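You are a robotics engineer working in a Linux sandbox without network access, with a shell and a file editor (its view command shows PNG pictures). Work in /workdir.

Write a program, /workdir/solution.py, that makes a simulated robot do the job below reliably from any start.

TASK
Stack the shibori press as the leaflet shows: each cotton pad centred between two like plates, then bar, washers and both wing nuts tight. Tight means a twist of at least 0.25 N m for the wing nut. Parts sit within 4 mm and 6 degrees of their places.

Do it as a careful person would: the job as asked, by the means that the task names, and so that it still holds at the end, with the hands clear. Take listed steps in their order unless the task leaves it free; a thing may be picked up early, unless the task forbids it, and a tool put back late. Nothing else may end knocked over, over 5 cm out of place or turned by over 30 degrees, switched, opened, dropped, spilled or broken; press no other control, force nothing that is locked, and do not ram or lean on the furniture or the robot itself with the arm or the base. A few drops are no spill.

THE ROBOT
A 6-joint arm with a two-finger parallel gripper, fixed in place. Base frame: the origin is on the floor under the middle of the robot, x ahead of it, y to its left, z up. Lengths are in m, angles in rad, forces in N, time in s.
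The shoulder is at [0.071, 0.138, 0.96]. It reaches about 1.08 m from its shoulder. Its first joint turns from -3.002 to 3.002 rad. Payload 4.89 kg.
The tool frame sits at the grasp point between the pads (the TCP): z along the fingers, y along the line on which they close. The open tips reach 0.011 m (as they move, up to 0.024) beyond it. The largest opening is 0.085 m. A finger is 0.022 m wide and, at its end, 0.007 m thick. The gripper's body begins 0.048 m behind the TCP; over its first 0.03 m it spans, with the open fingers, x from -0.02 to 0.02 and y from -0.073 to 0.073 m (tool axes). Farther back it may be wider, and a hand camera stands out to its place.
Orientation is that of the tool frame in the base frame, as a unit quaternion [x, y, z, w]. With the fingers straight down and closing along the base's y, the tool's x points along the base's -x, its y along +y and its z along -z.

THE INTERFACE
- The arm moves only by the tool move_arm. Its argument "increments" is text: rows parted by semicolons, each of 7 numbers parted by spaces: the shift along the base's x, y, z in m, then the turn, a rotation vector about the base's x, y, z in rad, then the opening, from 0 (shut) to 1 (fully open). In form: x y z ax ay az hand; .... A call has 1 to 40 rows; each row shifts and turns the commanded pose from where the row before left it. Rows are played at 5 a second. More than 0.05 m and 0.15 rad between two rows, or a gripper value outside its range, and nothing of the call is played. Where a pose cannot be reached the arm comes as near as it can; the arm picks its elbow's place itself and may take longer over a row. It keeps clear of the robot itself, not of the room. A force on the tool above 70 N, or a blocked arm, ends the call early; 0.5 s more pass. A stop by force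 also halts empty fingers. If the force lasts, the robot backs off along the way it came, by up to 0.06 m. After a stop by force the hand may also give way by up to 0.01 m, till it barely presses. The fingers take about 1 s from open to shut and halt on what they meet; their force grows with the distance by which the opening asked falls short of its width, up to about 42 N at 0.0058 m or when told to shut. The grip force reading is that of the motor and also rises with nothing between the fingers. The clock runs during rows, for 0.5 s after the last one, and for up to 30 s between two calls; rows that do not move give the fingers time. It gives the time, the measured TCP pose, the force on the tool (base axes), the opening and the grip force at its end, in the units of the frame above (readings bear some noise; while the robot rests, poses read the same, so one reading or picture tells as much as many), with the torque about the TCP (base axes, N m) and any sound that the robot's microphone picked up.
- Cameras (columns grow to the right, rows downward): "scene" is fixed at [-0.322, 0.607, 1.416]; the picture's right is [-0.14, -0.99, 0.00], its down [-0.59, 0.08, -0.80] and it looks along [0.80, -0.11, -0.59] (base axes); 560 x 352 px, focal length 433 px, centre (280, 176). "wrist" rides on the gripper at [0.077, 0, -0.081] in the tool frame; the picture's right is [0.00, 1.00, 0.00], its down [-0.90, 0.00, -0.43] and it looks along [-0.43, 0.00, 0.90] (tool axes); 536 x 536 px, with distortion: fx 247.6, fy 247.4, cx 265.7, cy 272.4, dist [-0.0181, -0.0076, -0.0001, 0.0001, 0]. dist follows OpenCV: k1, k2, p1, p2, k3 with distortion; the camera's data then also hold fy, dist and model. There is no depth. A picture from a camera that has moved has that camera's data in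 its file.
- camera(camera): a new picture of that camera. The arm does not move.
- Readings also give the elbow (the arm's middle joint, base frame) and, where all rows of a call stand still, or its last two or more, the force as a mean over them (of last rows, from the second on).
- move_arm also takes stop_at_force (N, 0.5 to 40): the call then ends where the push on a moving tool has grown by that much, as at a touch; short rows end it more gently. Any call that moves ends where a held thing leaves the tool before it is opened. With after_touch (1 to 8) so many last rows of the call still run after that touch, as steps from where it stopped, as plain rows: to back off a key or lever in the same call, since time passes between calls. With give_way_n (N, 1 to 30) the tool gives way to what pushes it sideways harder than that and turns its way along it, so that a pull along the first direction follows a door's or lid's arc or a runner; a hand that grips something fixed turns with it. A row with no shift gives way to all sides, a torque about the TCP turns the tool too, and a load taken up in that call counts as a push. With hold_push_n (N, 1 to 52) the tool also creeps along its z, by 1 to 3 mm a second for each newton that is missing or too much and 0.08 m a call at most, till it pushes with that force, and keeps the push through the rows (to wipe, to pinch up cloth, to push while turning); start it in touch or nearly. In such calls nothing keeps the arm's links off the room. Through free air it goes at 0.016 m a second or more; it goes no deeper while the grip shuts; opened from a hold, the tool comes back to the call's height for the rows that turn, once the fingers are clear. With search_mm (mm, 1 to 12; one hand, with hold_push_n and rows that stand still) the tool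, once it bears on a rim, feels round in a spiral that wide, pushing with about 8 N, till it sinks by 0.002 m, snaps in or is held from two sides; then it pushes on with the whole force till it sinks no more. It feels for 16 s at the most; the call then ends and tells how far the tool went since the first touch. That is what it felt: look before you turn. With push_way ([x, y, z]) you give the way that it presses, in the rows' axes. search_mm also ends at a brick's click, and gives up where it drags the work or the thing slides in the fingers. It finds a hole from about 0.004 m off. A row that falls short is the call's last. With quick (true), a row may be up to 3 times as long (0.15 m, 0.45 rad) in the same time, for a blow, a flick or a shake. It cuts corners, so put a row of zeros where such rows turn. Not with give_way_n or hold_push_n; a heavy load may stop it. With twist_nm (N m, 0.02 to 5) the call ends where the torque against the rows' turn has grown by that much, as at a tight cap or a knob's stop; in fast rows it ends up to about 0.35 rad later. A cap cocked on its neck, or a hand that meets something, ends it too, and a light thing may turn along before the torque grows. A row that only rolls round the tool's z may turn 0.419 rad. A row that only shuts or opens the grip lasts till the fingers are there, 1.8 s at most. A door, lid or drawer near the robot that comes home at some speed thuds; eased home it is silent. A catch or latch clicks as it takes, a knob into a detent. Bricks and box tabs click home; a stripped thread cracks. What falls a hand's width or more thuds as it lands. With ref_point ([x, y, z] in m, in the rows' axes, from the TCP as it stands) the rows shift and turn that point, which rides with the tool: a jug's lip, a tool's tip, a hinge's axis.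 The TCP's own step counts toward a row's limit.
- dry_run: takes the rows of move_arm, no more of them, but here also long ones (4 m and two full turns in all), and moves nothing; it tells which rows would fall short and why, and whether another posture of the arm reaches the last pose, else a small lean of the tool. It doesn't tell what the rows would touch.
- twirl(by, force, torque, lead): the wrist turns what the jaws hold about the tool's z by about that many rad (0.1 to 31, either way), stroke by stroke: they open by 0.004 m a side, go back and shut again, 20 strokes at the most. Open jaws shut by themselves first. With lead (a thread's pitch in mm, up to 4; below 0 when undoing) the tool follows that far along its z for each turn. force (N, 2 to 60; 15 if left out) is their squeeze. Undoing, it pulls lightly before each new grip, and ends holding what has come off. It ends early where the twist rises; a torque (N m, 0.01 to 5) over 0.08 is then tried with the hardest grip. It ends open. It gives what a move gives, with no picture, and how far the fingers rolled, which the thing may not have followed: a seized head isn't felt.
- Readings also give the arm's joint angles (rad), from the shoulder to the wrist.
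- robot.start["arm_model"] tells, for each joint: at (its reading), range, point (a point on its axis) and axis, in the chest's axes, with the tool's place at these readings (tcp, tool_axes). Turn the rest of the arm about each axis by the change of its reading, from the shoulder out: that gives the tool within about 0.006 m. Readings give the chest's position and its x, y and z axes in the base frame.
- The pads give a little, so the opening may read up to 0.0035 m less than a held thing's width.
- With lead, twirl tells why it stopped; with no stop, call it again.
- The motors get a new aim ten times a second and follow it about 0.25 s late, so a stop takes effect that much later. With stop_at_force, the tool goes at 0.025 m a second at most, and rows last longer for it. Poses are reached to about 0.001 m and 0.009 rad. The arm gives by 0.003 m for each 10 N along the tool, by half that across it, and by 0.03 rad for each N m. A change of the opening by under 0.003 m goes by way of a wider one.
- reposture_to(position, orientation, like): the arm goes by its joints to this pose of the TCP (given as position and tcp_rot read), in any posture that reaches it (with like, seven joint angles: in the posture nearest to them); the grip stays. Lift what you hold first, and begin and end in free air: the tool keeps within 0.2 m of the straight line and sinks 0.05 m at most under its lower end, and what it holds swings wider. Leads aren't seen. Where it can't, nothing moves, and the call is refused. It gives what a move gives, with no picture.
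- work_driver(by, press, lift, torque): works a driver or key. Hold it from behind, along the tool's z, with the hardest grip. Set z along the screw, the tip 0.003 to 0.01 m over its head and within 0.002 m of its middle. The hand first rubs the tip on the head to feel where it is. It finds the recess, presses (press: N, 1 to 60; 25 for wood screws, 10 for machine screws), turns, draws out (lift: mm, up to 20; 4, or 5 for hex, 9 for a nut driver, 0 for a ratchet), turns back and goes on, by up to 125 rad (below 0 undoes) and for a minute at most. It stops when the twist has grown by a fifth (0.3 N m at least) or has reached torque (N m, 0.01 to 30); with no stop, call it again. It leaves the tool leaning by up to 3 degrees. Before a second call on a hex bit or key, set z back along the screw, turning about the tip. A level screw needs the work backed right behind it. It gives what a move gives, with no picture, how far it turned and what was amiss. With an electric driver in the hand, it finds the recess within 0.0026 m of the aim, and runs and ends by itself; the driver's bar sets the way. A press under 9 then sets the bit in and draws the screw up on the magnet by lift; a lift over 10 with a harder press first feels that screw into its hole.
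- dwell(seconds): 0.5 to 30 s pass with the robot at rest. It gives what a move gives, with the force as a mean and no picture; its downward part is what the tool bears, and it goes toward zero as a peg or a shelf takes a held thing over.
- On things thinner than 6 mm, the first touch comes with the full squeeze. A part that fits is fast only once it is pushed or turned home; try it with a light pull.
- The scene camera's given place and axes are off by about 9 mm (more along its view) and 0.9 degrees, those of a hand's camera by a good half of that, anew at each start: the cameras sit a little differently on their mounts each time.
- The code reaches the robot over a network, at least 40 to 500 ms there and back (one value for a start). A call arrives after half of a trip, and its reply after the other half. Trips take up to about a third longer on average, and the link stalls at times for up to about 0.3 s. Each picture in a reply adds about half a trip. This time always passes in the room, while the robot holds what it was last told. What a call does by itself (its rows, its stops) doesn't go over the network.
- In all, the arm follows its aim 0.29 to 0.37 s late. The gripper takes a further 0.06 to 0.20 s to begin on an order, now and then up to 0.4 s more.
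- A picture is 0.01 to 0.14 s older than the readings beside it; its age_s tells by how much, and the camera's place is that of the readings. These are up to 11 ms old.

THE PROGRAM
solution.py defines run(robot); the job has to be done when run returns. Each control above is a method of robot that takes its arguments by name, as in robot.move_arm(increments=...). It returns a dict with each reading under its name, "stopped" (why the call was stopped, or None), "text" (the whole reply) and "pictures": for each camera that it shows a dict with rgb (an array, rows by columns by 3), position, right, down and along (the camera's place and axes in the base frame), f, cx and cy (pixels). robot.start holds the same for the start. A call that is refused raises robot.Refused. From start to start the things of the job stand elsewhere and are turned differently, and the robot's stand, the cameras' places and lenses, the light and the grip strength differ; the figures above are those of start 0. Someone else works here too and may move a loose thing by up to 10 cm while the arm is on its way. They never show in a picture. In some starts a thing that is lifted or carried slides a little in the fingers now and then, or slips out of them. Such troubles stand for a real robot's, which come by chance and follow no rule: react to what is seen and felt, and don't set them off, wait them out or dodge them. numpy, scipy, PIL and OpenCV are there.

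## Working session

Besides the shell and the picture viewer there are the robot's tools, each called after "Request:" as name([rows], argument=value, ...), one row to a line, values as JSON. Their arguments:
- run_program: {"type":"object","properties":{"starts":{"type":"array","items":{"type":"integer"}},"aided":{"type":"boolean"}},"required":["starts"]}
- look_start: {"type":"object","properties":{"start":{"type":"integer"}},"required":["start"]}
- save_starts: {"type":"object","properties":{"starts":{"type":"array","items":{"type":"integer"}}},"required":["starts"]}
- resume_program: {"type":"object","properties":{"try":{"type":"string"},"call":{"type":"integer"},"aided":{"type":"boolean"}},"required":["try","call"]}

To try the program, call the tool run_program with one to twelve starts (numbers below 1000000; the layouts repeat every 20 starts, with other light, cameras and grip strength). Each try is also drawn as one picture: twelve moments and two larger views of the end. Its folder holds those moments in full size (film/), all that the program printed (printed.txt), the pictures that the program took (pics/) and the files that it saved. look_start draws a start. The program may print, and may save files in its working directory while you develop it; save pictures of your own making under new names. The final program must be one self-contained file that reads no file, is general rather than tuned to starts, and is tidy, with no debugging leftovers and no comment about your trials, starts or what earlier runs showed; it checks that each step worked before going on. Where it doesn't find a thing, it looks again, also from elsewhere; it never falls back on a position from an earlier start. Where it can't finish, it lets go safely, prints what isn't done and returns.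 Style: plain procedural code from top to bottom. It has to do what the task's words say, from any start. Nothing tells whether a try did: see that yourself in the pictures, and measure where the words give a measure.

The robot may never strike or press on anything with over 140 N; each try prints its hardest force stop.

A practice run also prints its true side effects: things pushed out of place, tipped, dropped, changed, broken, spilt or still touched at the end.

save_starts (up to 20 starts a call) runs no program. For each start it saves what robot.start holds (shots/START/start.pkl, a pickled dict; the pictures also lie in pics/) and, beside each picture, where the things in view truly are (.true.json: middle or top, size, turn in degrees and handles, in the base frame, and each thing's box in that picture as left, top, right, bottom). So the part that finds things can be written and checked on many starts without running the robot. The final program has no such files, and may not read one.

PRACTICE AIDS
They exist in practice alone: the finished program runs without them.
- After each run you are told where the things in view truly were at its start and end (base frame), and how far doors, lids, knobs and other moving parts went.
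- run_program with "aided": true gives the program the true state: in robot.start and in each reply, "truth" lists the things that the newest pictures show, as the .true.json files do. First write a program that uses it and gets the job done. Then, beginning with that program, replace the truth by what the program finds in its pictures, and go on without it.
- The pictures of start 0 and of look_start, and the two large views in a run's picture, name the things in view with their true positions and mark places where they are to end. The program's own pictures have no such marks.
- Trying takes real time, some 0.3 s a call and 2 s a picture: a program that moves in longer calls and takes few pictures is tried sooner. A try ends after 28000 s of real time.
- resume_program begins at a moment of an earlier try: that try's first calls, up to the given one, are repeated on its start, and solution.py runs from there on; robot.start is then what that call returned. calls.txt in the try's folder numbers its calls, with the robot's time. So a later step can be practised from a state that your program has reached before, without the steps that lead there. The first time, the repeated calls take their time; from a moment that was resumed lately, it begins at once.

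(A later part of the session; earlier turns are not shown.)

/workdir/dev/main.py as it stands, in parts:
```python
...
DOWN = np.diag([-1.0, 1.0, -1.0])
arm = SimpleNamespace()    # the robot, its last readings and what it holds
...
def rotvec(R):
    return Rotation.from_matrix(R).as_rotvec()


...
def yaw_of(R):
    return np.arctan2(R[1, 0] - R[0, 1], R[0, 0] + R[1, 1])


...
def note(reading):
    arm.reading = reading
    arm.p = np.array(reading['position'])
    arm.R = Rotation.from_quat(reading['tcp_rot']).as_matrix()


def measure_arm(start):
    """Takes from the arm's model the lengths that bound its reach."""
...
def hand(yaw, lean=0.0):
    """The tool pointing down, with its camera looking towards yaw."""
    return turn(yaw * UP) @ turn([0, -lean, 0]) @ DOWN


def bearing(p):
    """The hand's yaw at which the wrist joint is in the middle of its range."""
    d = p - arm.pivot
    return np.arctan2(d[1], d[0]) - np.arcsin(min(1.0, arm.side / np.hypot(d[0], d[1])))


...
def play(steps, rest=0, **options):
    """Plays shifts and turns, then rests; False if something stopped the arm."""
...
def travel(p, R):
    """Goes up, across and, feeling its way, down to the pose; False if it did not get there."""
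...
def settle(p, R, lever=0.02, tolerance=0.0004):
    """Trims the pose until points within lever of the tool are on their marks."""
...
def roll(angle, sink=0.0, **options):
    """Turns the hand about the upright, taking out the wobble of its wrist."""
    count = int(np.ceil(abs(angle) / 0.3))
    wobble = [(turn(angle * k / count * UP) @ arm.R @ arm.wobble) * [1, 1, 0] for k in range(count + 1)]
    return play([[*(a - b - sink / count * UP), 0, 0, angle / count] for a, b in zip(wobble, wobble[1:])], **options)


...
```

```bash
cd /workdir; grep -v "pic \|settle" runs/012_start14/printed.txt | cut -c1-190 | head -150
```

```text
   0.0 bench [454.  322.6 766.1] -45.840738564940914
  45.2 mount [ 1.3  4.1 -5.8 -6.6  3.9 -2.5] bench [443.1 323.1 748.4]
  76.7 PRESS base(521.2 361.9 748.4 y-133.2 t0.0 s0.67)
  76.7 STOCK bar(365.0 266.1 748.9 y-22.3 t0.4 s0.84) yellow(672.7 241.6 757.5 y-45.0 t0.0 s0.89) green(598.6 167.6 757.6 y-45.1 t0.2 s0.81) yellow(361.9 552.8 757.3 y-45.0 t0.2 s0.90) red(2
 118.4    conf red(287.7 478.8 757.3 y-45.0 t0.1 s0.92) True
 129.6 pick red(287.7 478.8 757.3 y-45.0 t0.1 s0.92) p[288.7 478.7 799.8] F[0.4 0.4 0.3] M[0.0, 0.01, 0.0] gap48.7  [ 0.3  0.  22.7] rot[  -0.    -0.  -147.2]
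 136.0    conf red(520.6 362.6 918.6 y-133.5 t1.1 s0.86) True
 136.0   held [ 0.6  0.2 22.6] rot[   0.6    1.4 -147.1]
 145.6    lower False p[522.4 362.6 914.5] F[-0.1 -0.6 -0.6] M[0.0, -0.02, 0.0] gap48.7 
 145.6   entered p[522.4 362.6 914.5] F[-0.1 -0.6 -0.6] M[0.0, -0.02, 0.0] gap48.7 
 155.9    lower True p[522.4 363.  793.5] F[ 0.7 -0.2  0.2] M[0.03, -0.04, -0.02] gap48.7 stopped in row 2: the force on the tool changed by as much a
 155.9 place 0 p[522.4 363.  793.5] F[ 0.7 -0.2  0.2] M[0.03, -0.04, -0.02] gap48.7 stopped in row 2: the force on the tool changed by as much a z-goal 0.5
 165.1    conf red(521.1 361.8 771.1 y-133.8 t0.5 s0.94) True
 165.1 inspect 0 red(521.1 361.8 771.1 y-133.8 t0.5 s0.94) (array([0.2, 0.1, 0.7]), np.True_)
 177.2    conf pad(792.1 151.9 748.0 y45.0 t0.4 s0.87) True
 188.6 pick pad(792.1 151.9 748.0 y45.0 t0.4 s0.87) p[778.  137.4 789.5] F[-0.4  0.  -0.5] M[-0.05, -0.02, 0.02] gap56.1  [-19.3  -0.   22.2] rot[ 0.  0. -0.]
 194.7    conf pad(521.8 362.5 919.0 y47.0 t0.9 s0.68) True
 194.7   held [-20.    0.3  21.8] rot[-0.3 -0.8  0.2]
 209.1    lower True p[508.7 347.5 801.1] F[-0.8  0.1  1.1] M[0.11, -0.07, 0.03] gap56.1 stopped in row 3: the force on the tool changed by as much a
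 209.1 place 1 p[508.7 347.5 801.1] F[-0.8  0.1  1.1] M[0.11, -0.07, 0.03] gap56.1 stopped in row 3: the force on the tool changed by as much a z-goal 0.7
 217.3    conf pad(521.0 360.9 777.7 y-133.5 t1.2 s0.78) True
 217.3 inspect 1 pad(521.0 360.9 777.7 y-133.5 t1.2 s0.78) (array([ 0.9,  0.5, -0.7]), np.True_)
 229.0    conf red(524.2 93.7 757.6 y-45.0 t0.3 s0.87) True
 238.7 pick red(524.2 93.7 757.6 y-45.0 t0.3 s0.87) p[523.7  93.4 798.8] F[-0.3 -0.6 -0.1] M[0.02, 0.01, 0.01] gap48.7  [-0.3 -0.  22.7] rot[  0.    0.  -32.8]
 245.3    conf red(520.5 361.1 917.5 y46.7 t0.5 s0.85) True
 245.3   held [-0.7  0.5 23. ] rot[ -0.   -0.4 -32.9]
 258.5    lower False p[521.7 360.3 916.8] F[-0.3 -0.3 -0.7] M[-0.02, 0.0, 0.03] gap48.7 
 258.5   entered p[521.7 360.3 916.8] F[-0.3 -0.3 -0.7] M[-0.02, 0.0, 0.03] gap48.7 
 266.6    lower True p[522.9 360.8 815.6] F[-0.4 -0.2  1.3] M[0.03, -0.02, -0.02] gap48.7 stopped in row 35: the force on the tool changed by as much 
 266.6 place 2 p[522.9 360.8 815.6] F[-0.4 -0.2  1.3] M[0.03, -0.02, -0.02] gap48.7 stopped in row 35: the force on the tool changed by as much  z-goal 0.2
 275.5    conf red(521.8 361.0 793.8 y-133.1 t1.0 s0.83) True
 275.5 inspect 2 red(521.8 361.0 793.8 y-133.1 t1.0 s0.83) (array([0.3, 1.1, 1.4]), np.True_)
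 287.8    conf yellow(673.2 242.2 757.0 y-45.1 t0.1 s0.91) True
 296.4 pick yellow(673.2 242.2 757.0 y-45.1 t0.1 s0.91) p[673.2 242.1 798.4] F[-0.2 -0.1 -0.6] M[-0.05, 0.04, 0.04] gap56.2  [-0.2  0.  21.8] rot[0. 0. 0.]
 302.8    conf yellow(519.8 362.7 919.4 y47.4 t0.4 s0.84) True
 302.8   held [-0.1  0.4 21.6] rot[0.3 0.1 0.2]
 316.3    lower False p[521.3 362.1 914. ] F[-0.3  0.6 -1. ] M[0.02, -0.04, -0.01] gap56.2 
 316.3   entered p[521.3 362.1 914. ] F[-0.3  0.6 -1. ] M[0.02, -0.04, -0.01] gap56.2 
 323.9    lower True p[521.2 361.3 821.9] F[0.  0.4 1.2] M[0.03, 0.01, 0.03] gap56.2 stopped in row 32: the force on the tool changed by as much 
 323.9 place 3 p[521.2 361.3 821.9] F[0.  0.4 1.2] M[0.03, 0.01, 0.03] gap56.2 stopped in row 32: the force on the tool changed by as much  z-goal -0.2
 332.0    conf yellow(521.5 361.6 798.8 y-133.2 t0.7 s0.88) True
 332.0 inspect 3 yellow(521.5 361.6 798.8 y-133.2 t0.7 s0.88) (array([ 0. ,  0.5, -1.6]), np.True_)
 344.1    conf pad(708.6 68.3 748.3 y45.0 t0.8 s0.75) True
 355.6 pick pad(708.6 68.3 748.3 y45.0 t0.8 s0.75) p[708.4  68.3 789.7] F[ 0.2 -0.4 -1. ] M[-0.01, 0.01, 0.01] gap56.0  [-0.5 -0.  22.4] rot[ 0.  0. -0.]
 361.6    conf pad(520.2 363.4 918.2 y46.7 t2.8 s0.62) False
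 361.6   HELD NOT SEEN [-0.5 -0.  22.4] rot[ 0.  0. -0.]
 365.8    conf pad(521.4 363.7 919.8 y47.1 t2.6 s0.61) True
 365.8   held [-2.   0.8 21.5] rot[ 1.5 -2.2  0.4]
 376.1    lower True p[520.9 361.7 831.9] F[-0.8  0.1  2. ] M[0.02, -0.05, 0.02] gap56.0 stopped in row 3: the force on the tool changed by as much a
 377.5    lower True p[520.9 362.1 831.7] F[ 0.1 -0.1  1.4] M[0.1, -0.04, 0.0] gap56.0 stopped in row 2: the force on the tool changed by as much a
 379.0    lower True p[521.1 361.9 831.4] F[-1.8  0.   4. ] M[0.09, -0.04, 0.02] gap56.0 stopped in row 2: the force on the tool changed by as much a
 379.0 place 4 p[521.1 361.9 831.4] F[-1.8  0.   4. ] M[0.09, -0.04, 0.02] gap56.0 stopped in row 2: the force on the tool changed by as much a z-goal 1.4
 386.3    conf pad(520.4 361.1 808.2 y-133.9 t2.1 s0.83) True
 386.3 inspect 4 pad(520.4 361.1 808.2 y-133.9 t2.1 s0.83) (array([ 1.2,  0. , -0.3]), np.True_)
 398.6    conf yellow(361.8 553.0 757.3 y-45.0 t0.0 s0.91) True
 408.4 pick yellow(361.8 553.0 757.3 y-45.0 t0.0 s0.91) p[361.2 553.4 799.1] F[ 0.3 -0.1  0.5] M[0.02, 0.03, 0.0] gap55.9  [ 0.1  0.  20.8] rot[  0.   0. 180.]
 414.8    conf yellow(520.1 361.4 917.7 y-133.1 t0.4 s0.84) True
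 414.8   held [ 0.8  0.4 20.6] rot[  0.4  -0.1 179.7]
 426.9    lower False p[521.9 362.1 912.7] F[ 0.3  0.  -1.1] M[0.01, 0.04, -0.01] gap55.9 
 426.9   entered p[521.9 362.1 912.7] F[ 0.3  0.  -1.1] M[0.01, 0.04, -0.01] gap55.9 
 433.1    lower True p[522.3 362.3 843. ] F[-0.5 -0.4  0.9] M[-0.06, 0.07, 0.01] gap55.9 stopped in row 25: the force on the tool changed by as much 
 433.1 place 5 p[522.3 362.3 843. ] F[-0.5 -0.4  0.9] M[-0.06, 0.07, 0.01] gap55.9 stopped in row 25: the force on the tool changed by as much  z-goal -0.0
 441.2    conf yellow(521.8 362.0 821.3 y-133.1 t0.2 s0.89) True
 441.2 inspect 5 yellow(521.8 362.0 821.3 y-133.1 t0.2 s0.89) (array([-0.4,  0.5, -1.1]), np.True_)
 453.4    conf green(598.5 168.2 758.1 y-45.0 t0.5 s0.87) True
 463.0 pick green(598.5 168.2 758.1 y-45.0 t0.5 s0.87) p[598.9 167.2 800.7] F[ 0.4 -0.2 -0.7] M[0.01, 0.03, -0.03] gap52.3  [ 0.5 -0.  21.7] rot[0. 0. 0.]
 469.5    conf green(520.4 361.8 917.7 y47.0 t0.6 s0.86) True
 469.5   held [ 0.4  0.3 22.1] rot[ 0.2  0.6 -0.2]
 483.2    lower False p[521.3 361.2 914.8] F[0.2 0.3 0.1] M[0.0, 0.0, 0.03] gap52.3 
 483.2   entered p[521.3 361.2 914.8] F[0.2 0.3 0.1] M[0.0, 0.0, 0.03] gap52.3 
 488.6    lower True p[521.6 361.6 852.9] F[0.8 0.8 1.8] M[0.02, 0.0, 0.02] gap52.3 stopped in row 22: the force on the tool changed by as much 
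 488.6 place 6 p[521.6 361.6 852.9] F[0.8 0.8 1.8] M[0.02, 0.0, 0.02] gap52.3 stopped in row 22: the force on the tool changed by as much  z-goal 0.3
 496.4    conf green(521.1 361.4 830.9 y-133.5 t1.2 s0.84) True
 496.4 inspect 6 green(521.1 361.4 830.9 y-133.5 t1.2 s0.84) (array([0.5, 0.3, 0.5]), np.True_)
 508.9    conf pad(625.3 -15.1 748.4 y45.0 t0.8 s0.81) True
 521.7 pick pad(625.3 -15.1 748.4 y45.0 t0.8 s0.81) p[625.6 -15.4 788.6] F[-0.3 -0.4  0.3] M[-0.02, 0.0, -0.03] gap55.9  [-0.6 -0.  21.5] rot[ 0.  0. -0.]
 528.0    conf pad(519.7 362.2 918.1 y46.8 t0.9 s0.62) False
 528.0   HELD NOT SEEN [-0.6 -0.  21.5] rot[ 0.  0. -0.]
 532.1    conf pad(521.6 362.3 919.3 y47.1 t2.3 s0.63) False
 532.1   HELD NOT SEEN [-0.6 -0.  21.5] rot[ 0.  0. -0.]
 536.2    conf pad(520.7 361.6 918.3 y47.2 t3.1 s0.61) True
 536.2   held [-0.3  0.6 21.5] rot[ 2.1 -2.2  0.6]
 545.6    lower True p[521.5 363.2 860.6] F[-0.6 -0.6  1.3] M[0.1, 0.0, 0.01] gap55.9 stopped in row 3: the force on the tool changed by as much a
 545.6 place 7 p[521.5 363.2 860.6] F[-0.6 -0.6  1.3] M[0.1, 0.0, 0.01] gap55.9 stopped in row 3: the force on the tool changed by as much a z-goal 0.6
 552.8    conf pad(521.1 362.7 838.0 y-133.9 t1.5 s0.70) True
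 552.8 inspect 7 pad(521.1 362.7 838.0 y-133.9 t1.5 s0.70) (array([-0.4, -0.6, -0.4]), np.True_)
 565.2    conf green(213.6 404.6 758.0 y-45.1 t0.4 s0.86) True
 575.4 pick green(213.6 404.6 758.0 y-45.1 t0.4 s0.86) p[213.3 404.7 800. ] F[0.  0.4 0.1] M[-0.03, 0.0, 0.0] gap52.1  [-0.6 -0.  21.9] rot[  0.   0. 180.]
 581.8    conf green(520.1 361.9 918.8 y-133.4 t0.4 s0.83) True
 581.8   held [ 0.   0.7 22.3] rot[  0.6  -0.1 179.9]
 595.2    lower False p[521.1 362.  914.6] F[ 0.7 -0.1 -0.3] M[0.02, 0.04, 0.03] gap52.1 
 595.2   entered p[521.1 362.  914.6] F[ 0.7 -0.1 -0.3] M[0.02, 0.04, 0.03] gap52.1 
 599.3    lower True p[521.5 361.7 874.5] F[0.4 0.5 0.9] M[-0.01, -0.05, -0.03] gap52.1 stopped in row 15: the force on the tool changed by as much 
 599.3 place 8 p[521.5 361.7 874.5] F[0.4 0.5 0.9] M[-0.01, -0.05, -0.03] gap52.1 stopped in row 15: the force on the tool changed by as much  z-goal -0.3
 606.9    conf green(521.1 361.9 852.3 y-133.3 t0.7 s0.87) True
 606.9 inspect 8 green(521.1 361.9 852.3 y-133.3 t0.7 s0.87) (array([ 0.1, -0. , -0.1]), np.True_)
 618.9    conf bar(366.0 265.9 750.5 y-23.0 t1.1 s0.21) False
 618.9 PICK FAILED bar(366.0 265.9 750.5 y-23.0 t1.1 s0.21) p[367.1 265.7 803.1] F[-0.6  0.2  0. ] M[0.02, 0.02, -0.01] gap50.1  none
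 645.4 STOCK bar(406.4 209.3 748.3 y-23.1 t0.7 s0.84) nut(275.2 666.9 749.2 y48.7 t0.8 s0.61) nut(210.2 605.8 749.2 y-45.5 t2.0 s0.66) washer(156.9 553.1 757.9 y-51.2 t0.3 s0.96) washer(107.
 678.8    conf bar(406.7 209.6 749.2 y-23.1 t0.1 s0.78) True
 691.3 pick bar(406.7 209.6 749.2 y-23.1 t0.1 s0.78) p[407.3 209.4 793.3] F[-0.2 -0.4  0. ] M[-0.01, 0.01, 0.01] gap36.0  [ 0.2 -0.  24.6] rot[0. 0. 0.]
 697.6    conf bar(520.2 360.6 919.1 y46.4 t0.7 s0.80) True
 697.6   held [ 0.8  0.3 24.5] rot[ 0.4  0.2 -0.1]
 710.9    lower False p[521.9 362.3 919. ] F[-0.2 -0.6 -0.9] M[-0.01, 0.0, 0.03] gap36.0 
 710.9   entered p[521.9 362.3 919. ] F[-0.2 -0.6 -0.9] M[-0.01, 0.0, 0.03] gap36.0 
 714.5    lower True p[521.8 362.1 885. ] F[ 0.1 -1.3  1.2] M[-0.05, 0.04, 0.01] gap36.0 stopped in row 13: the force on the tool changed by as much 
 714.5 place 9 p[521.8 362.1 885. ] F[ 0.1 -1.3  1.2] M[-0.05, 0.04, 0.01] gap36.0 stopped in row 13: the force on the tool changed by as much  z-goal 0.0
 721.4    conf bar(521.2 362.1 860.5 y-133.1 t0.4 s0.83) True
 721.4 inspect 9 bar(521.2 362.1 860.5 y-133.1 t0.4 s0.83) (array([-0.1, -0.1,  0.1]), np.True_)
 734.1    conf washer(156.8 553.2 757.8 y-55.7 t0.4 s0.63) True
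 748.1 pick washer(156.8 553.2 757.8 y-55.7 t0.4 s0.63) p[157.2 553.1 801.2] F[-0.6  0.3 -0.3] M[0.01, 0.01, -0.03] gap22.3  [ 0.2  0.  23. ] rot[0. 0. 0.]
 754.5    conf washer(567.1 413.5 918.3 y47.1 t6.0 s0.55) True
 754.5   held [ 1.4  0.6 22.5] rot[ 0.3 -5.8  0. ]
 761.5    lower False p[571.2 415.3 914.2] F[-0.6  0.8 -0.1] M[-0.03, 0.02, 0.0] gap22.3 
 761.5   entered p[571.2 415.3 914.2] F[-0.6  0.8 -0.1] M[-0.03, 0.02, 0.0] gap22.3 
 763.8    lower False p[571.3 415.6 895.4] F[-0.3 -0.1  3.2] M[0.04, 0.01, 0.01] gap22.3 
 763.8 place 10 p[571.3 415.6 895.4] F[-0.3 -0.1  3.2] M[0.04, 0.01, 0.01] gap22.3  z-goal -1.2
 771.7    conf washer(568.8 412.8 873.3 y-132.5 t0.1 s0.85) True
 771.7 inspect 10 washer(568.8 412.8 873.3 y-132.5 t0.1 s0.85) (array([ 0.4, -0.1, -1.1]), True)
 783.9    conf washer(107.2 503.5 758.3 y-45.9 t0.3 s0.59) True
 793.8 pick washer(107.2 503.5 758.3 y-45.9 t0.3 s0.59) p[106.4 504.1 801.1] F[-0.2 -0.1 -0.3] M[-0.03, 0.03, -0.02] gap22.4  [-0.2 -0.  22.8] rot[0. 0. 0.]
 800.0    conf washer(472.8 310.2 919.0 y46.9 t5.7 s0.57) True
 800.0   held [ 1.2  0.  22.1] rot[-0.4 -6.  -0. ]
 805.7    lower False p[475.6 312.3 914.3] F[0.3 0.  0.1] M[-0.01, 0.0, 0.02] gap22.4 
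 805.7   entered p[475.6 312.3 914.3] F[0.3 0.  0.1] M[-0.01, 0.0, 0.02] gap22.4 
 808.0    lower True p[475.8 312.5 898.7] F[ 0.6 -0.2  0.8] M[-0.03, -0.01, -0.02] gap22.4 stopped in row 7: the force on the tool changed by as much a
 809.4    lower True p[475.5 312.6 897.5] F[ 0.2 -0.3  1.5] M[-0.02, -0.03, -0.02] gap22.4 stopped in row 2: the force on the tool changed by as much a
 810.9    lower True p[475.6 312.4 897.4] F[ 0.  -0.6  2.5] M[-0.02, -0.03, -0.02] gap22.4 stopped in row 2: the force on the tool changed by as much a
 810.9 place 11 p[475.6 312.4 897.4] F[ 0.  -0.6  2.5] M[-0.02, -0.03, -0.02] gap22.4 stopped in row 2: the force on the tool changed by as much a z-goal 1.1
 818.7    conf washer(474.2 311.5 873.3 y-133.8 t0.6 s0.92) True
 818.7 inspect 11 washer(474.2 311.5 873.3 y-133.8 t0.6 s0.92) (array([-1.1,  0.3, -1.2]), True)
 830.9    conf nut(274.2 668.1 746.3 y48.6 t1.1 s0.70) True
 844.0 pick nut(274.2 668.1 746.3 y48.6 t1.1 s0.70) p[275.3 668.5 798.1] F[-0.2 -0.4 -0.2] M[0.0, 0.01, 0.01] gap38.5  [ 0.3  0.  33.4] rot[  0.   0. -90.]
 849.6    conf nut(569.1 413.4 920.2 y26.1 t1.1 s0.65) True
 849.6   held [ 0.6  0.4 31.6] rot[ -0.   0. -90.]
 854.8    lower True p[568.5 414.1 928.4] F[ 0.7  1.1 -0.1] M[0.02, -0.05, 0.0] gap38.5 stopped in row 8: the force on the tool changed by as much a
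 861.8   entered p[569.  414.5 915.4] F[-0.9 -1.2  0.9] M[0.04, -0.06, 0.02] gap38.5 stopped in row 5: it sank and bears again, or is held from t
 861.8 place 12 p[569.  414.5 915.4] F[-0.9 -1.2  0.9] M[0.04, -0.06, 0.02] gap38.5 stopped in row 5: it sank and bears again, or is held from t z-goal 6.4
 864.9    roll -3.14 p[570.8 411.8 914.8] F[ 6.4 -7.5  2. ] M[-0.2, 0.06, 0.08] gap38.5 
 878.3    roll -3.14 p[569.7 413.  914.6] F[ 5.5 -8.2  2.5] M[-0.17, 0.09, 0.04] gap38.2 
 894.6    roll -3.14 p[569.7 413.5 914.5] F[ 7.5 -6.3  1.9] M[-0.21, 0.08, 0.0] gap38.4 
 907.0    roll -3.14 p[569.4 413.2 913.6] F[ 9.7 -5.6 -0.9] M[-0.17, -0.18, 0.02] gap38.6 
 919.0    roll -3.14 p[569.3 413.8 913.5] F[11.1 -5.1 -1.1] M[-0.26, 0.05, 0.07] gap38.1 
 929.5    roll -3.14 p[569.3 413.5 912.7] F[ 8.4 -6.2  1.6] M[-0.18, -0.13, 0.02] gap38.4 
 946.8    roll -3.14 p[569.  413.7 912.2] F[9.4 0.3 1.8] M[-0.03, -0.01, -0.01] gap38.3 
 958.8    roll -3.14 p[569.1 413.4 911.6] F[10.   2.9  0.4] M[-0.02, -0.02, 0.02] gap38.3 
 970.9    roll -3.14 p[568.8 413.3 911.3] F[11.   2.5  0.1] M[-0.04, -0.19, 0.04] gap38.7 
 989.9    roll -3.14 p[569.1 413.4 910.8] F[ 9.5  7.9 -0.7] M[0.21, -0.17, 0.04] gap38.3 
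1002.5    roll -3.14 p[569.1 413.1 909.8] F[7.7 7.2 0.1] M[0.08, -0.19, 0.04] gap38.5 
1013.4    roll -3.14 p[569.  413.  908.9] F[7.1 8.  0.8] M[0.07, -0.11, 0.07] gap38.5 
```

```bash
cd /workdir; grep -v "pic " runs/012_start14/printed.txt | awk '$1>1013' | cut -c1-170 | head -75; awk '$1>858 && $1<910' runs/012_start14/printed.txt | cut -c1-170
```

```text
1013.4    roll -3.14 p[569.  413.  908.9] F[7.1 8.  0.8] M[0.07, -0.11, 0.07] gap38.5 
1019.7    settle [0.1 0.2 0.5] [0.1 0.1 0.4] p[569.  412.8 908.4] F[-1.5 -0.1 -0.4] M[0.02, -0.02, -0.01] gap51.0 
1024.8    roll -3.14 p[568.9 412.7 907.9] F[6.6 6.9 0.3] M[0.23, -0.17, 0.04] gap38.2 
1034.4    settle [-0.4  0.4 -0.1] [-0.1  0.1  0. ] p[569.5 412.6 908. ] F[-0.5 -0.4 -0.8] M[0.01, 0.0, 0.0] gap51.1 
1039.4    roll -3.14 p[568.9 413.3 906.8] F[ 3.4 10.4 -0.3] M[0.05, 0.07, 0.02] gap38.4 
1053.0    settle [-0.4  0.3 -0.4] [ 0.2 -0.1 -0.4] p[569.5 412.7 907.2] F[-0.3  1.1  0.2] M[-0.02, 0.02, -0.01] gap51.3 
1058.2    roll -3.14 p[569.1 413.2 906.2] F[3.8 9.8 1.2] M[0.18, 0.06, 0.06] gap38.3 
1066.5    settle [ 0.3 -0.2 -0.2] [-0.1  0.1  0.3] p[568.8 413.2 906.4] F[-0.1 -0.4  0.2] M[-0.01, -0.01, -0.02] gap50.5 
1072.2    roll -3.14 p[569.2 412.3 905.9] F[ 5.2  9.1 -0.1] M[0.2, -0.16, 0.11] gap38.2 
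1080.3    settle [0.4 0.3 0.4] [ 0.2 -0.1  0.1] p[568.7 412.7 905.5] F[ 0.4  0.1 -0.5] M[0.01, 0.05, 0.0] gap51.2 
1083.8    roll -3.14 p[569.2 413.  906.1] F[0.  0.1 0.1] M[0.03, -0.01, -0.16] gap38.6 stopped in row 3: the torque grew by the amount asked; the c
1087.7    twist -0.077 wrist 1.30
1089.3    roll -3.14 p[569.2 413.  906. ] F[-0.4  0.8 -0.2] M[-0.01, 0.02, -0.12] gap38.6 stopped in row 3: the torque grew by the amount asked; the c
1093.3    twist -0.020 wrist 0.75
1094.6    roll -3.14 p[569.2 413.  905.9] F[ 0.   0.2 -0.6] M[0.03, -0.03, -0.13] gap38.6 stopped in row 3: the torque grew by the amount asked; the c
1098.6    twist -0.073 wrist 0.50
1099.9    roll -3.14 p[569.2 413.  905.8] F[-0.4  0.5  0.5] M[0.02, 0.0, -0.12] gap38.6 stopped in row 3: the torque grew by the amount asked; the c
1103.8    twist -0.057 wrist 0.20
1105.2    roll -3.14 p[569.2 413.  905.8] F[-0.2  0.4 -0.9] M[0.03, 0.0, -0.13] gap38.6 stopped in row 3: the torque grew by the amount asked; the c
1109.1    twist -0.077 wrist -0.14
1110.4    roll -3.14 p[569.2 413.1 905.7] F[-0.1 -0.2 -0.2] M[0.03, -0.02, -0.11] gap38.6 stopped in row 3: the torque grew by the amount asked; the c
1114.5    twist -0.060 wrist -0.31
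1127.8    settle [-0.3 -0.5 -0.9] [ 0.1  0.  -0.1] p[569.4 413.5 906.6] F[0.2 0.1 0.6] M[0.0, 0.03, 0.0] gap51.3 
1130.9    roll -3.14 p[569.2 413.  906.7] F[-0.5 -0.6  0.1] M[0.06, -0.06, -0.14] gap38.3 stopped in row 3: the torque grew by the amount asked; the c
1134.9    twist -0.090 wrist 2.66
1136.3    roll -3.14 p[569.2 412.9 905.8] F[-0.6  1.  -0.1] M[0.07, 0.03, -0.12] gap38.7 stopped in row 3: the torque grew by the amount asked; the c
1140.3    twist -0.063 wrist 2.34
1140.3 run_down False p[569.2 412.9 905.8] F[-0.8  0.3 -0.3] M[-0.01, 0.02, -0.06] gap38.7 
1150.2    conf nut(568.6 412.9 872.8 y-135.7 t1.9 s0.41) True
1150.2 inspect 12 nut(568.6 412.9 872.8 y-135.7 t1.9 s0.41) (array([ 0.4, -0.3, -4.6]), np.False_)
1157.2    conf nut(570.2 410.5 867.7 y-137.3 t2.9 s0.32) False
1157.2 PICK FAILED nut(570.2 410.5 867.7 y-137.3 t2.9 s0.32) p[567.9 413.2 941.3] F[-0.7  0.3 -0.3] M[-0.02, -0.03, -0.03] gap52.9  none
1182.4 STOCK nut(209.4 605.7 748.8 y-45.6 t1.2 s0.64)
1200.9    conf nut(210.1 606.7 746.7 y-46.0 t1.3 s0.69) True
1203.6    settle [-0.1  0.2 -0.5] [ 0.2  0.2 -0.3] p[210.2 606.5 793.7] F[-0.5  0.5 -0.1] M[0.02, -0.01, 0.02] gap53.2 
1208.4    settle [-0.5 -0.2  0.3] [ 0.2 -0.2  0.1] p[210.6 606.9 779.4] F[-0.4  1.  -0.5] M[0.0, -0.03, -0.01] gap53.2 
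1212.5 pick nut(210.1 606.7 746.7 y-46.0 t1.3 s0.69) p[211.6 607.2 800.1] F[ 0.2 -0.1 -0.7] M[0.0, 0.04, 0.02] gap38.4  [ 0.2  0.  32.9] rot[  0.   0. -90.]
1218.4    conf nut(568.1 414.2 920.2 y27.6 t0.7 s0.63) True
1218.4   held [-0.1  0.5 31.6] rot[ -0.  -0. -90.]
1224.9    settle [-0.1  0.1  0.3] [-0.1  0.1 -0.1] p[569.7 413.1 932.7] F[-0.1  0.1 -0.5] M[0.0, 0.05, 0.02] gap38.4 
1227.7    lower False p[569.2 412.6 923.9] F[-0.3  2.9  0.2] M[0.09, -0.02, 0.0] gap38.4 
1227.7   entered p[569.2 412.6 923.9] F[-0.3  2.9  0.2] M[0.09, -0.02, 0.0] gap38.4 
1229.3    lower True p[569.1 413.4 919.3] F[0.3 0.9 0.3] M[0.02, -0.01, -0.01] gap38.4 stopped in row 4: the force on the tool changed by as much a
1230.7    lower True p[569.1 413.4 919.3] F[-0.6 -0.2 -0.2] M[-0.03, 0.0, -0.03] gap38.4 stopped in row 3: the force on the tool changed by as much a
1232.1    lower True p[569.1 413.4 919.3] F[1.1 0.4 0.9] M[0.01, 0.02, -0.02] gap38.4 stopped in row 3: the force on the tool changed by as much a
1232.1 place 12 p[569.1 413.4 919.3] F[1.1 0.4 0.9] M[0.01, 0.02, -0.02] gap38.4 stopped in row 3: the force on the tool changed by as much a z-goal 10.3
1234.7    roll -3.14 p[569.7 412.8 918.9] F[0.  0.3 0.5] M[0.02, -0.01, 0.05] gap27.3 stopped in row 9: the torque grew by the amount asked; the c
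1238.6    twist -0.003 wrist -0.51
1252.0    settle [-0.6  0.4 -0.1] [-0.1  0.  -0.1] p[569.7 412.6 919.4] F[-0.2 -0.4 -0.5] M[0.02, 0.0, -0.06] gap50.6 
1254.3 run_down False p[569.7 412.7 919.6] F[0.  0.3 0.6] M[0.0, 0.0, -0.01] gap14.8 
1265.2    conf nut(567.8 411.9 879.3 y-130.2 t2.8 s0.33) False
1265.2    conf nut(570.0 412.7 885.6 y-25.5 t2.2 s0.62) True
1265.2 inspect 12 nut(570.0 412.7 885.6 y-25.5 t2.2 s0.62) (array([-0.4,  0.8,  8.2]), np.False_)
1268.3    conf nut(569.6 413.3 886.2 y-25.1 t1.4 s0.63) True
1271.0    settle [ 0.2 -0.2 -0.4] [ 0.2  0.3 -0.1] p[569.4 413.5 933.1] F[-0.4  0.3 -0.5] M[0.01, -0.03, 0.0] gap53.5 
1273.1    settle [ 0.3 -0.5  0. ] [-0.2  0.1 -0.1] p[569.3 413.8 919.2] F[-1.1  0.1  0.3] M[-0.04, 0.01, -0.02] gap53.5 
1277.1 pick nut(569.6 413.3 886.2 y-25.1 t1.4 s0.63) p[568.9 414.1 939. ] F[ 0.4  0.4 -0.1] M[0.0, 0.0, 0.0] gap38.6  [ 0.3 -0.  33.3] rot[  0.   0. -90.]
1281.6    conf nut(568.7 414.5 918.9 y24.6 t6.1 s0.61) True
1281.6   held [-0.4 -0.7 32.4] rot[ -6.1  -3.7 -92.7]
1292.2    settle [-0.2 -1.2  0.3] [-0.  -0.3  0.3] p[572.3 414.3 933.4] F[ 0.2 -0.8 -0.4] M[0.02, 0.01, 0.0] gap38.6 
1294.9    lower False p[571.8 413.6 923.7] F[ 0.1  0.3 -0.9] M[-0.01, 0.0, -0.02] gap38.6 
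1294.9   entered p[571.8 413.6 923.7] F[ 0.1  0.3 -0.9] M[-0.01, 0.0, -0.02] gap38.6 
1296.6    lower True p[571.1 413.6 919.4] F[ 0.6 -0.2  0.4] M[-0.04, -0.02, 0.0] gap38.6 stopped in row 4: the force on the tool changed by as much a
1298.0    lower True p[571.3 413.6 919.4] F[ 0.8 -0.6  0.3] M[0.0, -0.01, 0.04] gap38.6 stopped in row 2: the force on the tool changed by as much a
1299.2    lower True p[571.4 413.5 919.4] F[1.2 0.1 0.5] M[-0.01, -0.02, -0.02] gap38.6 stopped in row 2: the force on the tool changed by as much a
1299.2 place 12 p[571.4 413.5 919.4] F[1.2 0.1 0.5] M[-0.01, -0.02, -0.02] gap38.6 stopped in row 2: the force on the tool changed by as much a z-goal 9.7
1302.3    roll -3.14 p[572.2 411.7 919.6] F[ 1.3 -0.2  1.4] M[-0.02, -0.1, 0.03] gap38.6 stopped in row 8: the torque grew by the amount asked; the c
1306.2    twist -0.003 wrist -0.46
1311.5    settle [-1.7  1.5  0.7] [ 5.7 -1.7 -0. ] p[570.8 411.5 918.7] F[0.4 0.4 0.5] M[-0.01, 0.0, -0.03] gap51.2 
1314.6    roll -3.14 p[571.3 413.5 919.7] F[2.5 0.9 0.6] M[0.0, -0.08, 0.02] gap37.6 stopped in row 2: the torque grew by the amount asked; the c
1318.5    twist 0.017 wrist 2.62
1320.0    roll -3.14 p[571.5 414.9 921.1] F[5.5 8.  1.3] M[0.26, -0.13, -0.02] gap11.6 stopped in row 4: the held thing left the tool; the commande
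1324.0    twist -0.017 wrist 2.06
1325.5    roll -3.14 p[571.4 412.7 922.9] F[-0.5  0.3  0.6] M[0.0, 0.03, -0.03] gap4.2 stopped in row 4: the torque grew by the amount asked; the c
1329.5    twist 0.013 wrist 1.55
 861.8   entered p[569.  414.5 915.4] F[-0.9 -1.2  0.9] M[0.04, -0.06, 0.02] gap38.5 stopped in row 5: it sank and bears again, or is held from t
 861.8 place 12 p[569.  414.5 915.4] F[-0.9 -1.2  0.9] M[0.04, -0.06, 0.02] gap38.5 stopped in row 5: it sank and bears again, or is held from t z-goal 6.4
 864.9    roll -3.14 p[570.8 411.8 914.8] F[ 6.4 -7.5  2. ] M[-0.2, 0.06, 0.08] gap38.5 
 873.3    settle [ 0.5 -0.   0.2] [0.2 0.3 0.3] p[568.6 413.  914.6] F[0.4 0.3 0.5] M[-0.04, 0.01, 0.0] gap51.3 
 878.3    roll -3.14 p[569.7 413.  914.6] F[ 5.5 -8.2  2.5] M[-0.17, 0.09, 0.04] gap38.2 
 889.4    settle [-0.3  0.4 -0.1] [-0.1 -0.2  0.1] p[569.4 412.6 914.7] F[ 0.3  0.1 -0.1] M[0.03, 0.02, -0.01] gap51.2 
 894.6    roll -3.14 p[569.7 413.5 914.5] F[ 7.5 -6.3  1.9] M[-0.21, 0.08, 0.0] gap38.4 
 901.7    settle [-0.5  0.2  0.4] [ 0.1 -0.1  0.2] p[569.6 412.8 914.1] F[ 0.1 -0.5 -0.3] M[0.02, 0.01, 0.03] gap51.2 
 907.0    roll -3.14 p[569.4 413.2 913.6] F[ 9.7 -5.6 -0.9] M[-0.17, -0.18, 0.02] gap38.6 
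```

View /workdir/runs/012_start14/film.png

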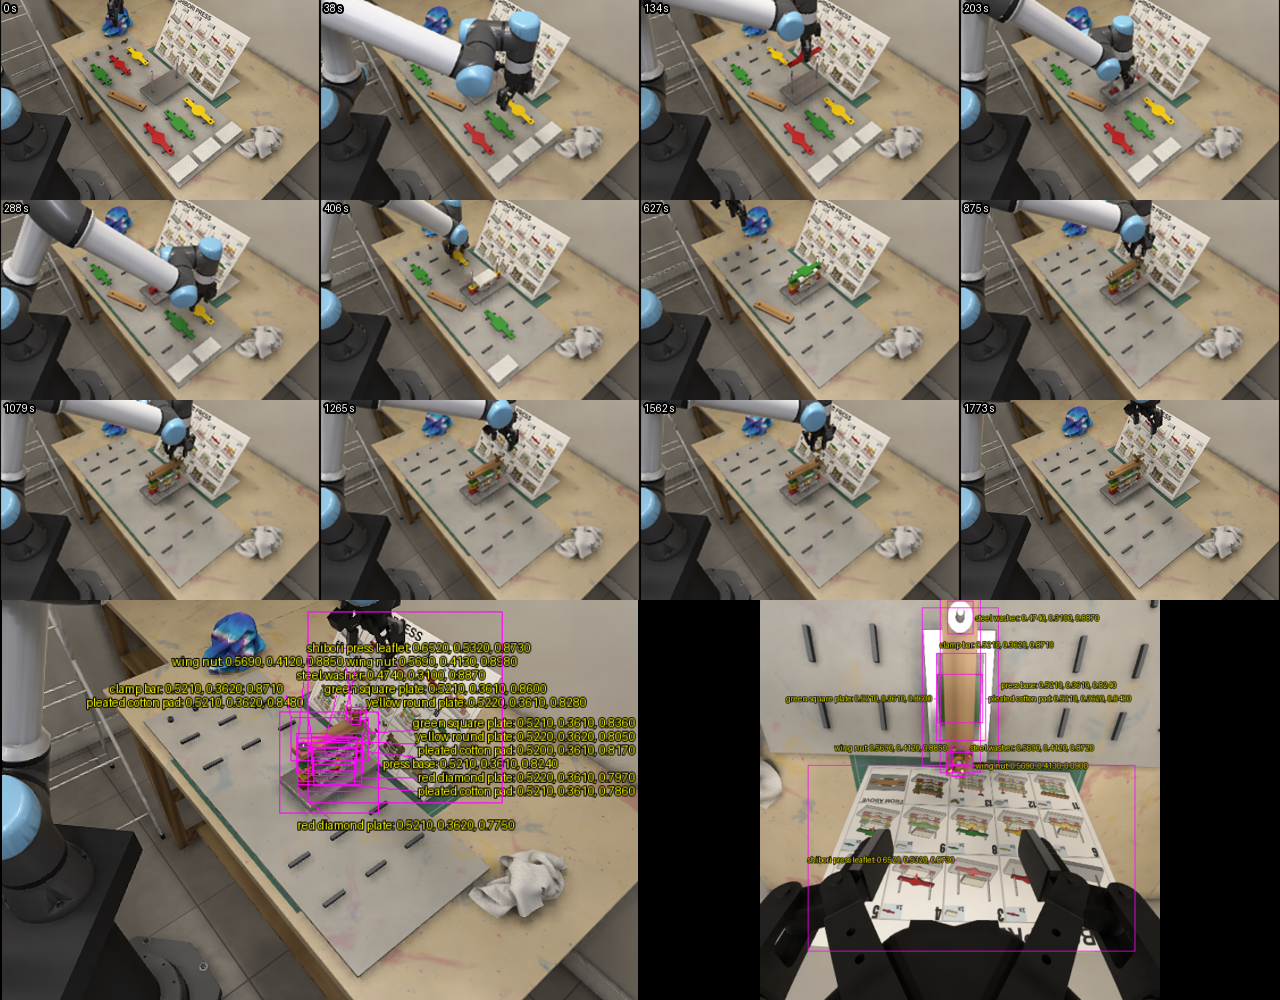

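```bash
cd /workdir; grep -v "settle" runs/012_start1/printed.txt | awk '$1>200 && $1<420' | cut -c1-170 | grep -v "pic " | head -30; echo; tail -n 32 runs/010_start3/printed.txt | cut -c1-220; grep -n "twist_nm\|def \|M\b" runs/010_start3/solution.py | tail -20
```

```text
 212.9    lower True p[523.1 300.4 803. ] F[ 0.1 -0.3  1. ] M[0.11, -0.01, -0.02] gap56.1 stopped in row 3: the force on the tool changed by as much a
 214.1    lower True p[523.3 300.5 803.1] F[0.3 0.8 1.8] M[0.1, -0.04, -0.02] gap56.1 stopped in row 2: the force on the tool changed by as much a
 215.4    lower True p[523.5 300.4 803. ] F[0.6 0.7 2.4] M[0.15, -0.01, 0.03] gap56.1 stopped in row 3: the force on the tool changed by as much a
 215.4 place 1 p[523.5 300.4 803. ] F[0.6 0.7 2.4] M[0.15, -0.01, 0.03] gap56.1 stopped in row 3: the force on the tool changed by as much a z-goal 3.0
 223.5    conf pad(526.8 318.9 778.5 y-102.0 t2.3 s0.75) True
 223.5 inspect 1 pad(526.8 318.9 778.5 y-102.0 t2.3 s0.75) (array([ 0.9,  1.4, -0. ]), np.True_)
 235.2    conf red(559.8 58.8 757.8 y-45.0 t0.2 s0.86) True
 250.1 pick red(559.8 58.8 757.8 y-45.0 t0.2 s0.86) p[559.7  59.  799.5] F[ 0.1 -0.8 -0.4] M[0.0, -0.01, 0.0] gap49.1  [ 0.1 -0.  22.1] rot[  0.    0.  -32.8]
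 255.6    conf red(525.4 318.3 919.6 y-101.9 t0.6 s0.83) True
 255.6   held [-0.1 -0.1 22.1] rot[ -0.7   0.2 -33. ]
 268.2    lower False p[525.4 319.5 913.9] F[ 0.4 -1.5 -0.6] M[-0.07, -0.01, -0.03] gap49.1 
 268.2   entered p[525.4 319.5 913.9] F[ 0.4 -1.5 -0.6] M[-0.07, -0.01, -0.03] gap49.1 
 276.2    lower True p[525.6 319.1 815.6] F[0.4 0.1 0.9] M[0.01, 0.04, 0.02] gap49.1 stopped in row 35: the force on the tool changed by as much 
 276.2 place 2 p[525.6 319.1 815.6] F[0.4 0.1 0.9] M[0.01, 0.04, 0.02] gap49.1 stopped in row 35: the force on the tool changed by as much  z-goal 1.0
 287.1    conf red(525.4 318.1 795.1 y-101.7 t0.9 s0.90) True
 287.1 inspect 2 red(525.4 318.1 795.1 y-101.7 t0.9 s0.90) (array([2. , 0.2, 2.5]), np.False_)
 296.2    conf red(525.4 318.9 792.7 y-101.5 t0.1 s0.90) True
 298.8    conf red(525.3 319.1 792.6 y-101.5 t0.5 s0.86) True
 301.6    conf red(525.2 318.8 792.8 y-101.4 t0.0 s0.91) True
 301.6 PICK FAILED red(525.2 318.8 792.8 y-101.4 t0.0 s0.91) p[525.  319.1 843.5] F[ 0.1 -0.7 -0.3] M[0.0, -0.02, -0.03] gap62.5  none
 324.4 STOCK bar(411.3 221.3 748.9 y-44.9 t0.3 s0.84) yellow(708.2 207.2 757.6 y-45.0 t0.6 s0.85) green(633.8 133.0 757.3 y-45.0 t0.3 s0.83) yellow(397.1 518.2 757.6 y-45
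 377.3 STOCK bar(411.1 221.2 748.5 y-44.9 t0.4 s0.83) yellow(708.4 207.2 757.5 y-45.0 t1.0 s0.85) green(633.9 132.9 757.4 y-44.9 t0.3 s0.85) yellow(397.0 518.2 757.8 y-44

roll 3.14 [0.5008, 0.6209, 0.9058] [-2.1, 0.0, 0.2] [0.02, 0.07, -0.19] 0.0385 29.9 697.5 stopped in row 8: the torque grew by the 2.747 None None
clock: 697.5
position: [0.5008, 0.6209, 0.9058]
tcp_rot: [0.835, 0.551, 0.001, -0.006]
contact_force: [-2.1, 0.0, 0.2]
moment: [0.02, 0.07, -0.19]
finger_gap: 0.0385
grip_force: 29.9
joint angles: [0.773, 0.717, 0.0, 1.199, 1.92, 1.56, 2.747]
elbow: [0.254, 0.2003, 1.2821]
joints allow a turn about the tool's z of: [0.175, -5.76]
chest position: [0.0001, -0.0, 0.9601]
chest axes: [[1.0, 0.0, 0.0], [0.0, 1.0, 0.0], [0.0, 0.0, 1.0]]
stopped in row 8: the torque grew by the amount asked; the commanded pose is now the measured one
[{'name': 'wing nut', 'centre': [0.501, 0.62, 0.888], 'size': [0.039, 0.016, 0.02], 'yaw': 156.0, 'tilt': 0, 'foot_top_z': [0.878, 0.898]}]
roll 0.08 [0.5009, 0.6209, 0.9058] [-1.6, -2.9, 0.2] [-0.03, 0.0, 0.22] 0.0385 30.4 699.5 None 2.813 [-1.21, -3.14, 0.41] None
roll 0.08 [0.5009, 0.6209, 0.9057] [-1.1, -0.1, 0.1] [0.04, 0.07, 0.26] 0.0385 30.1 701.1 None 2.892 [0.02, -0.04, -0.03] None
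roll 0.08 [0.5009, 0.621, 0.9057] [-0.5, -4.4, 0.6] [0.04, 0.13, 0.32] 0.0385 29.4 702.7 None 2.974 [-0.37, -2.93, 0.17] None
roll 0.08 [0.501, 0.621, 0.9057] [0.5, 0.2, 0.0] [-0.04, 0.01, 0.34] 0.0385 29.1 704.3 None 3.053 [0.09, -0.2, 0.04] None
roll 0.08 [0.501, 0.6209, 0.9057] [-3.5, 1.8, 0.0] [-0.04, 0.06, 0.28] 0.0385 28.9 705.9 None 3.051 [-3.92, 3.3, 0.35] None
roll 0.08 [0.501, 0.6207, 0.9056] [-6.5, 3.4, 0.5] [-0.04, -0.02, 0.34] 0.0385 29.4 707.6 None 3.054 [-6.95, 3.52, 0.15] None
roll 0.08 [0.5012, 0.6205, 0.9054] [-10.9, 7.4, -0.4] [-0.03, -0.01, 0.2] 0.0385 30.0 709.2 None 3.058 [-10.4, 6.82, 0.01] None
roll 0.08 [0.5012, 0.6204, 0.9053] [-11.1, 10.7, 0.6] [0.06, 0.1, 0.17] 0.0385 29.8 710.9 None 3.058 [-11.29, 10.2, -0.04] None
roll 0.08 [0.5039, 0.6177, 0.9052] [-9.3, 7.4, 0.4] [0.15, 0.12, 0.05] 0.0385 30.1 712.5 None 3.054 [-9.45, 8.32, 0.19] None
roll 0.08 [0.5039, 0.6176, 0.9052] [-9.9, 13.2, -0.2] [0.15, 0.1, 0.12] 0.0385 29.7 714.2 None 3.054 [-9.88, 13.37, -0.28] None
roll 0.08 [0.5073, 0.6139, 0.9052] [-7.5, 8.3, 0.0] [0.08, 0.14, 0.15] 0.0385 29.9 715.8 None 3.056 [-7.95, 8.21, 0.09] None
roll 0.08 [0.5074, 0.6138, 0.9051] [-9.1, 10.9, -0.5] [-0.03, -0.03, 0.17] 0.0385 30.1 717.4 None 3.056 [-9.09, 11.16, 0.16] None
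roll 0.08 [0.5097, 0.6114, 0.9048] [-7.9, 7.6, 0.4] [0.08, 0.07, 0.25] 0.0385 30.0 719.0 None 3.056 [-8.59, 8.67, 0.08] None
roll 0.08 [0.5097, 0.6114, 0.9047] [-8.6, 9.9, 0.2] [0.08, 0.08, 0.26] 0.0385 29.9 720.6 None 3.056 [-8.87, 10.28, -0.01] None
[{'name': 'wing nut', 'centre': [0.509, 0.612, 0.888], 'size': [0.039, 0.016, 0.02], 'yaw': 139.0, 'tilt': 0, 'foot_top_z': [0.878, 0.898]}]
roll 0.00 [0.5114, 0.6103, 0.9051] [-0.4, -0.3, 0.6] [-0.03, -0.02, 0.0] 0.0494 0.0 723.4 None 3.054 [-0.11, -0.04, 0.06] None
[{'name': 'wing nut', 'centre': [0.509, 0.612, 0.888], 'size': [0.039, 0.016, 0.02], 'yaw': 139.0, 'tilt': 0, 'foot_top_z': [0.878, 0.898]}]
5:def rz(a): return Rot.from_rotvec([0,0,a]).as_matrix()
6:def pose(yaw,pitch=0.0):
10:def init(robot):
13:def go(p=None,R=None,g=None,step=0.04,astep=0.14,hold=0,quiet=False,**kw):
28:def meas():
30:def settle(p,R,tol=0.00035,n=6):
38:def tip(gap):
41:def brief(r): return ' '.join(str(r[k]) for k in ('position','contact_force','moment','finger_gap','grip_force','clock'))+' '+str(r['stopped'])[:40]
42:def roll(a,dz,g,n=None,hold=0,**kw):
48:def run(robot):
51:    def nut():
56:        r=roll(a,-0.00125*a/2/np.pi,0.0,twist_nm=0.1)
```

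```bash
cd /workdir/dev; cat > exp.py <<'E'

np.set_printoptions(suppress=True, linewidth=220, precision=2)
def run(robot):
    vars(arm).update(robot=robot, gap=0.05, held=None, wobble=np.zeros(3))
    vars(room).update(mount=np.zeros(6), grey=None, press=None, level=0.749, stack=[], loose=[])
    note(robot.start); measure_arm(robot.start)
    p=np.array([0.569,0.413,0.96]); R=hand(bearing(p)+np.pi/2)
    travel(p,R); settle(p,R)
    def show(t): print(t,(arm.p-p)*1e3,np.degrees(rotvec(arm.R@hand(yaw_of(arm.R@DOWN)).T)),arm.reading['joint angles'],arm.reading['clock'])
    show('start')
    for k in range(3):
        roll(-np.pi); show('fwd')
        play([],rest=2); show('  rest')
        roll(np.pi); show('back')
        play([],rest=2); show('  rest')
    for s in (-1,1):
        for k in range(6):
            roll(s*np.pi/6); show('seg')
    for s in (-1,1,-1,1):
        play([[0,0,0,0,0,s*np.pi/8]]*8); show('fast')
    for d in ([0.0005,0,0],[0.0005,0,0],[0.0005,0,0],[-0.0005,0,0],[-0.0005,0,0],[-0.0005,0,0],[0,0.0005,0],[0,0.0005,0],[0,0.0005,0],[0,-0.0005,0],[0,-0.0005,0],[0,-0.0005,0]):
        play([[*d,0,0,0]]); show(str(d))
        play([],rest=1); show('   rest')
E
cat main.py exp.py > ../solution.py
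```

```text
(no output)
```

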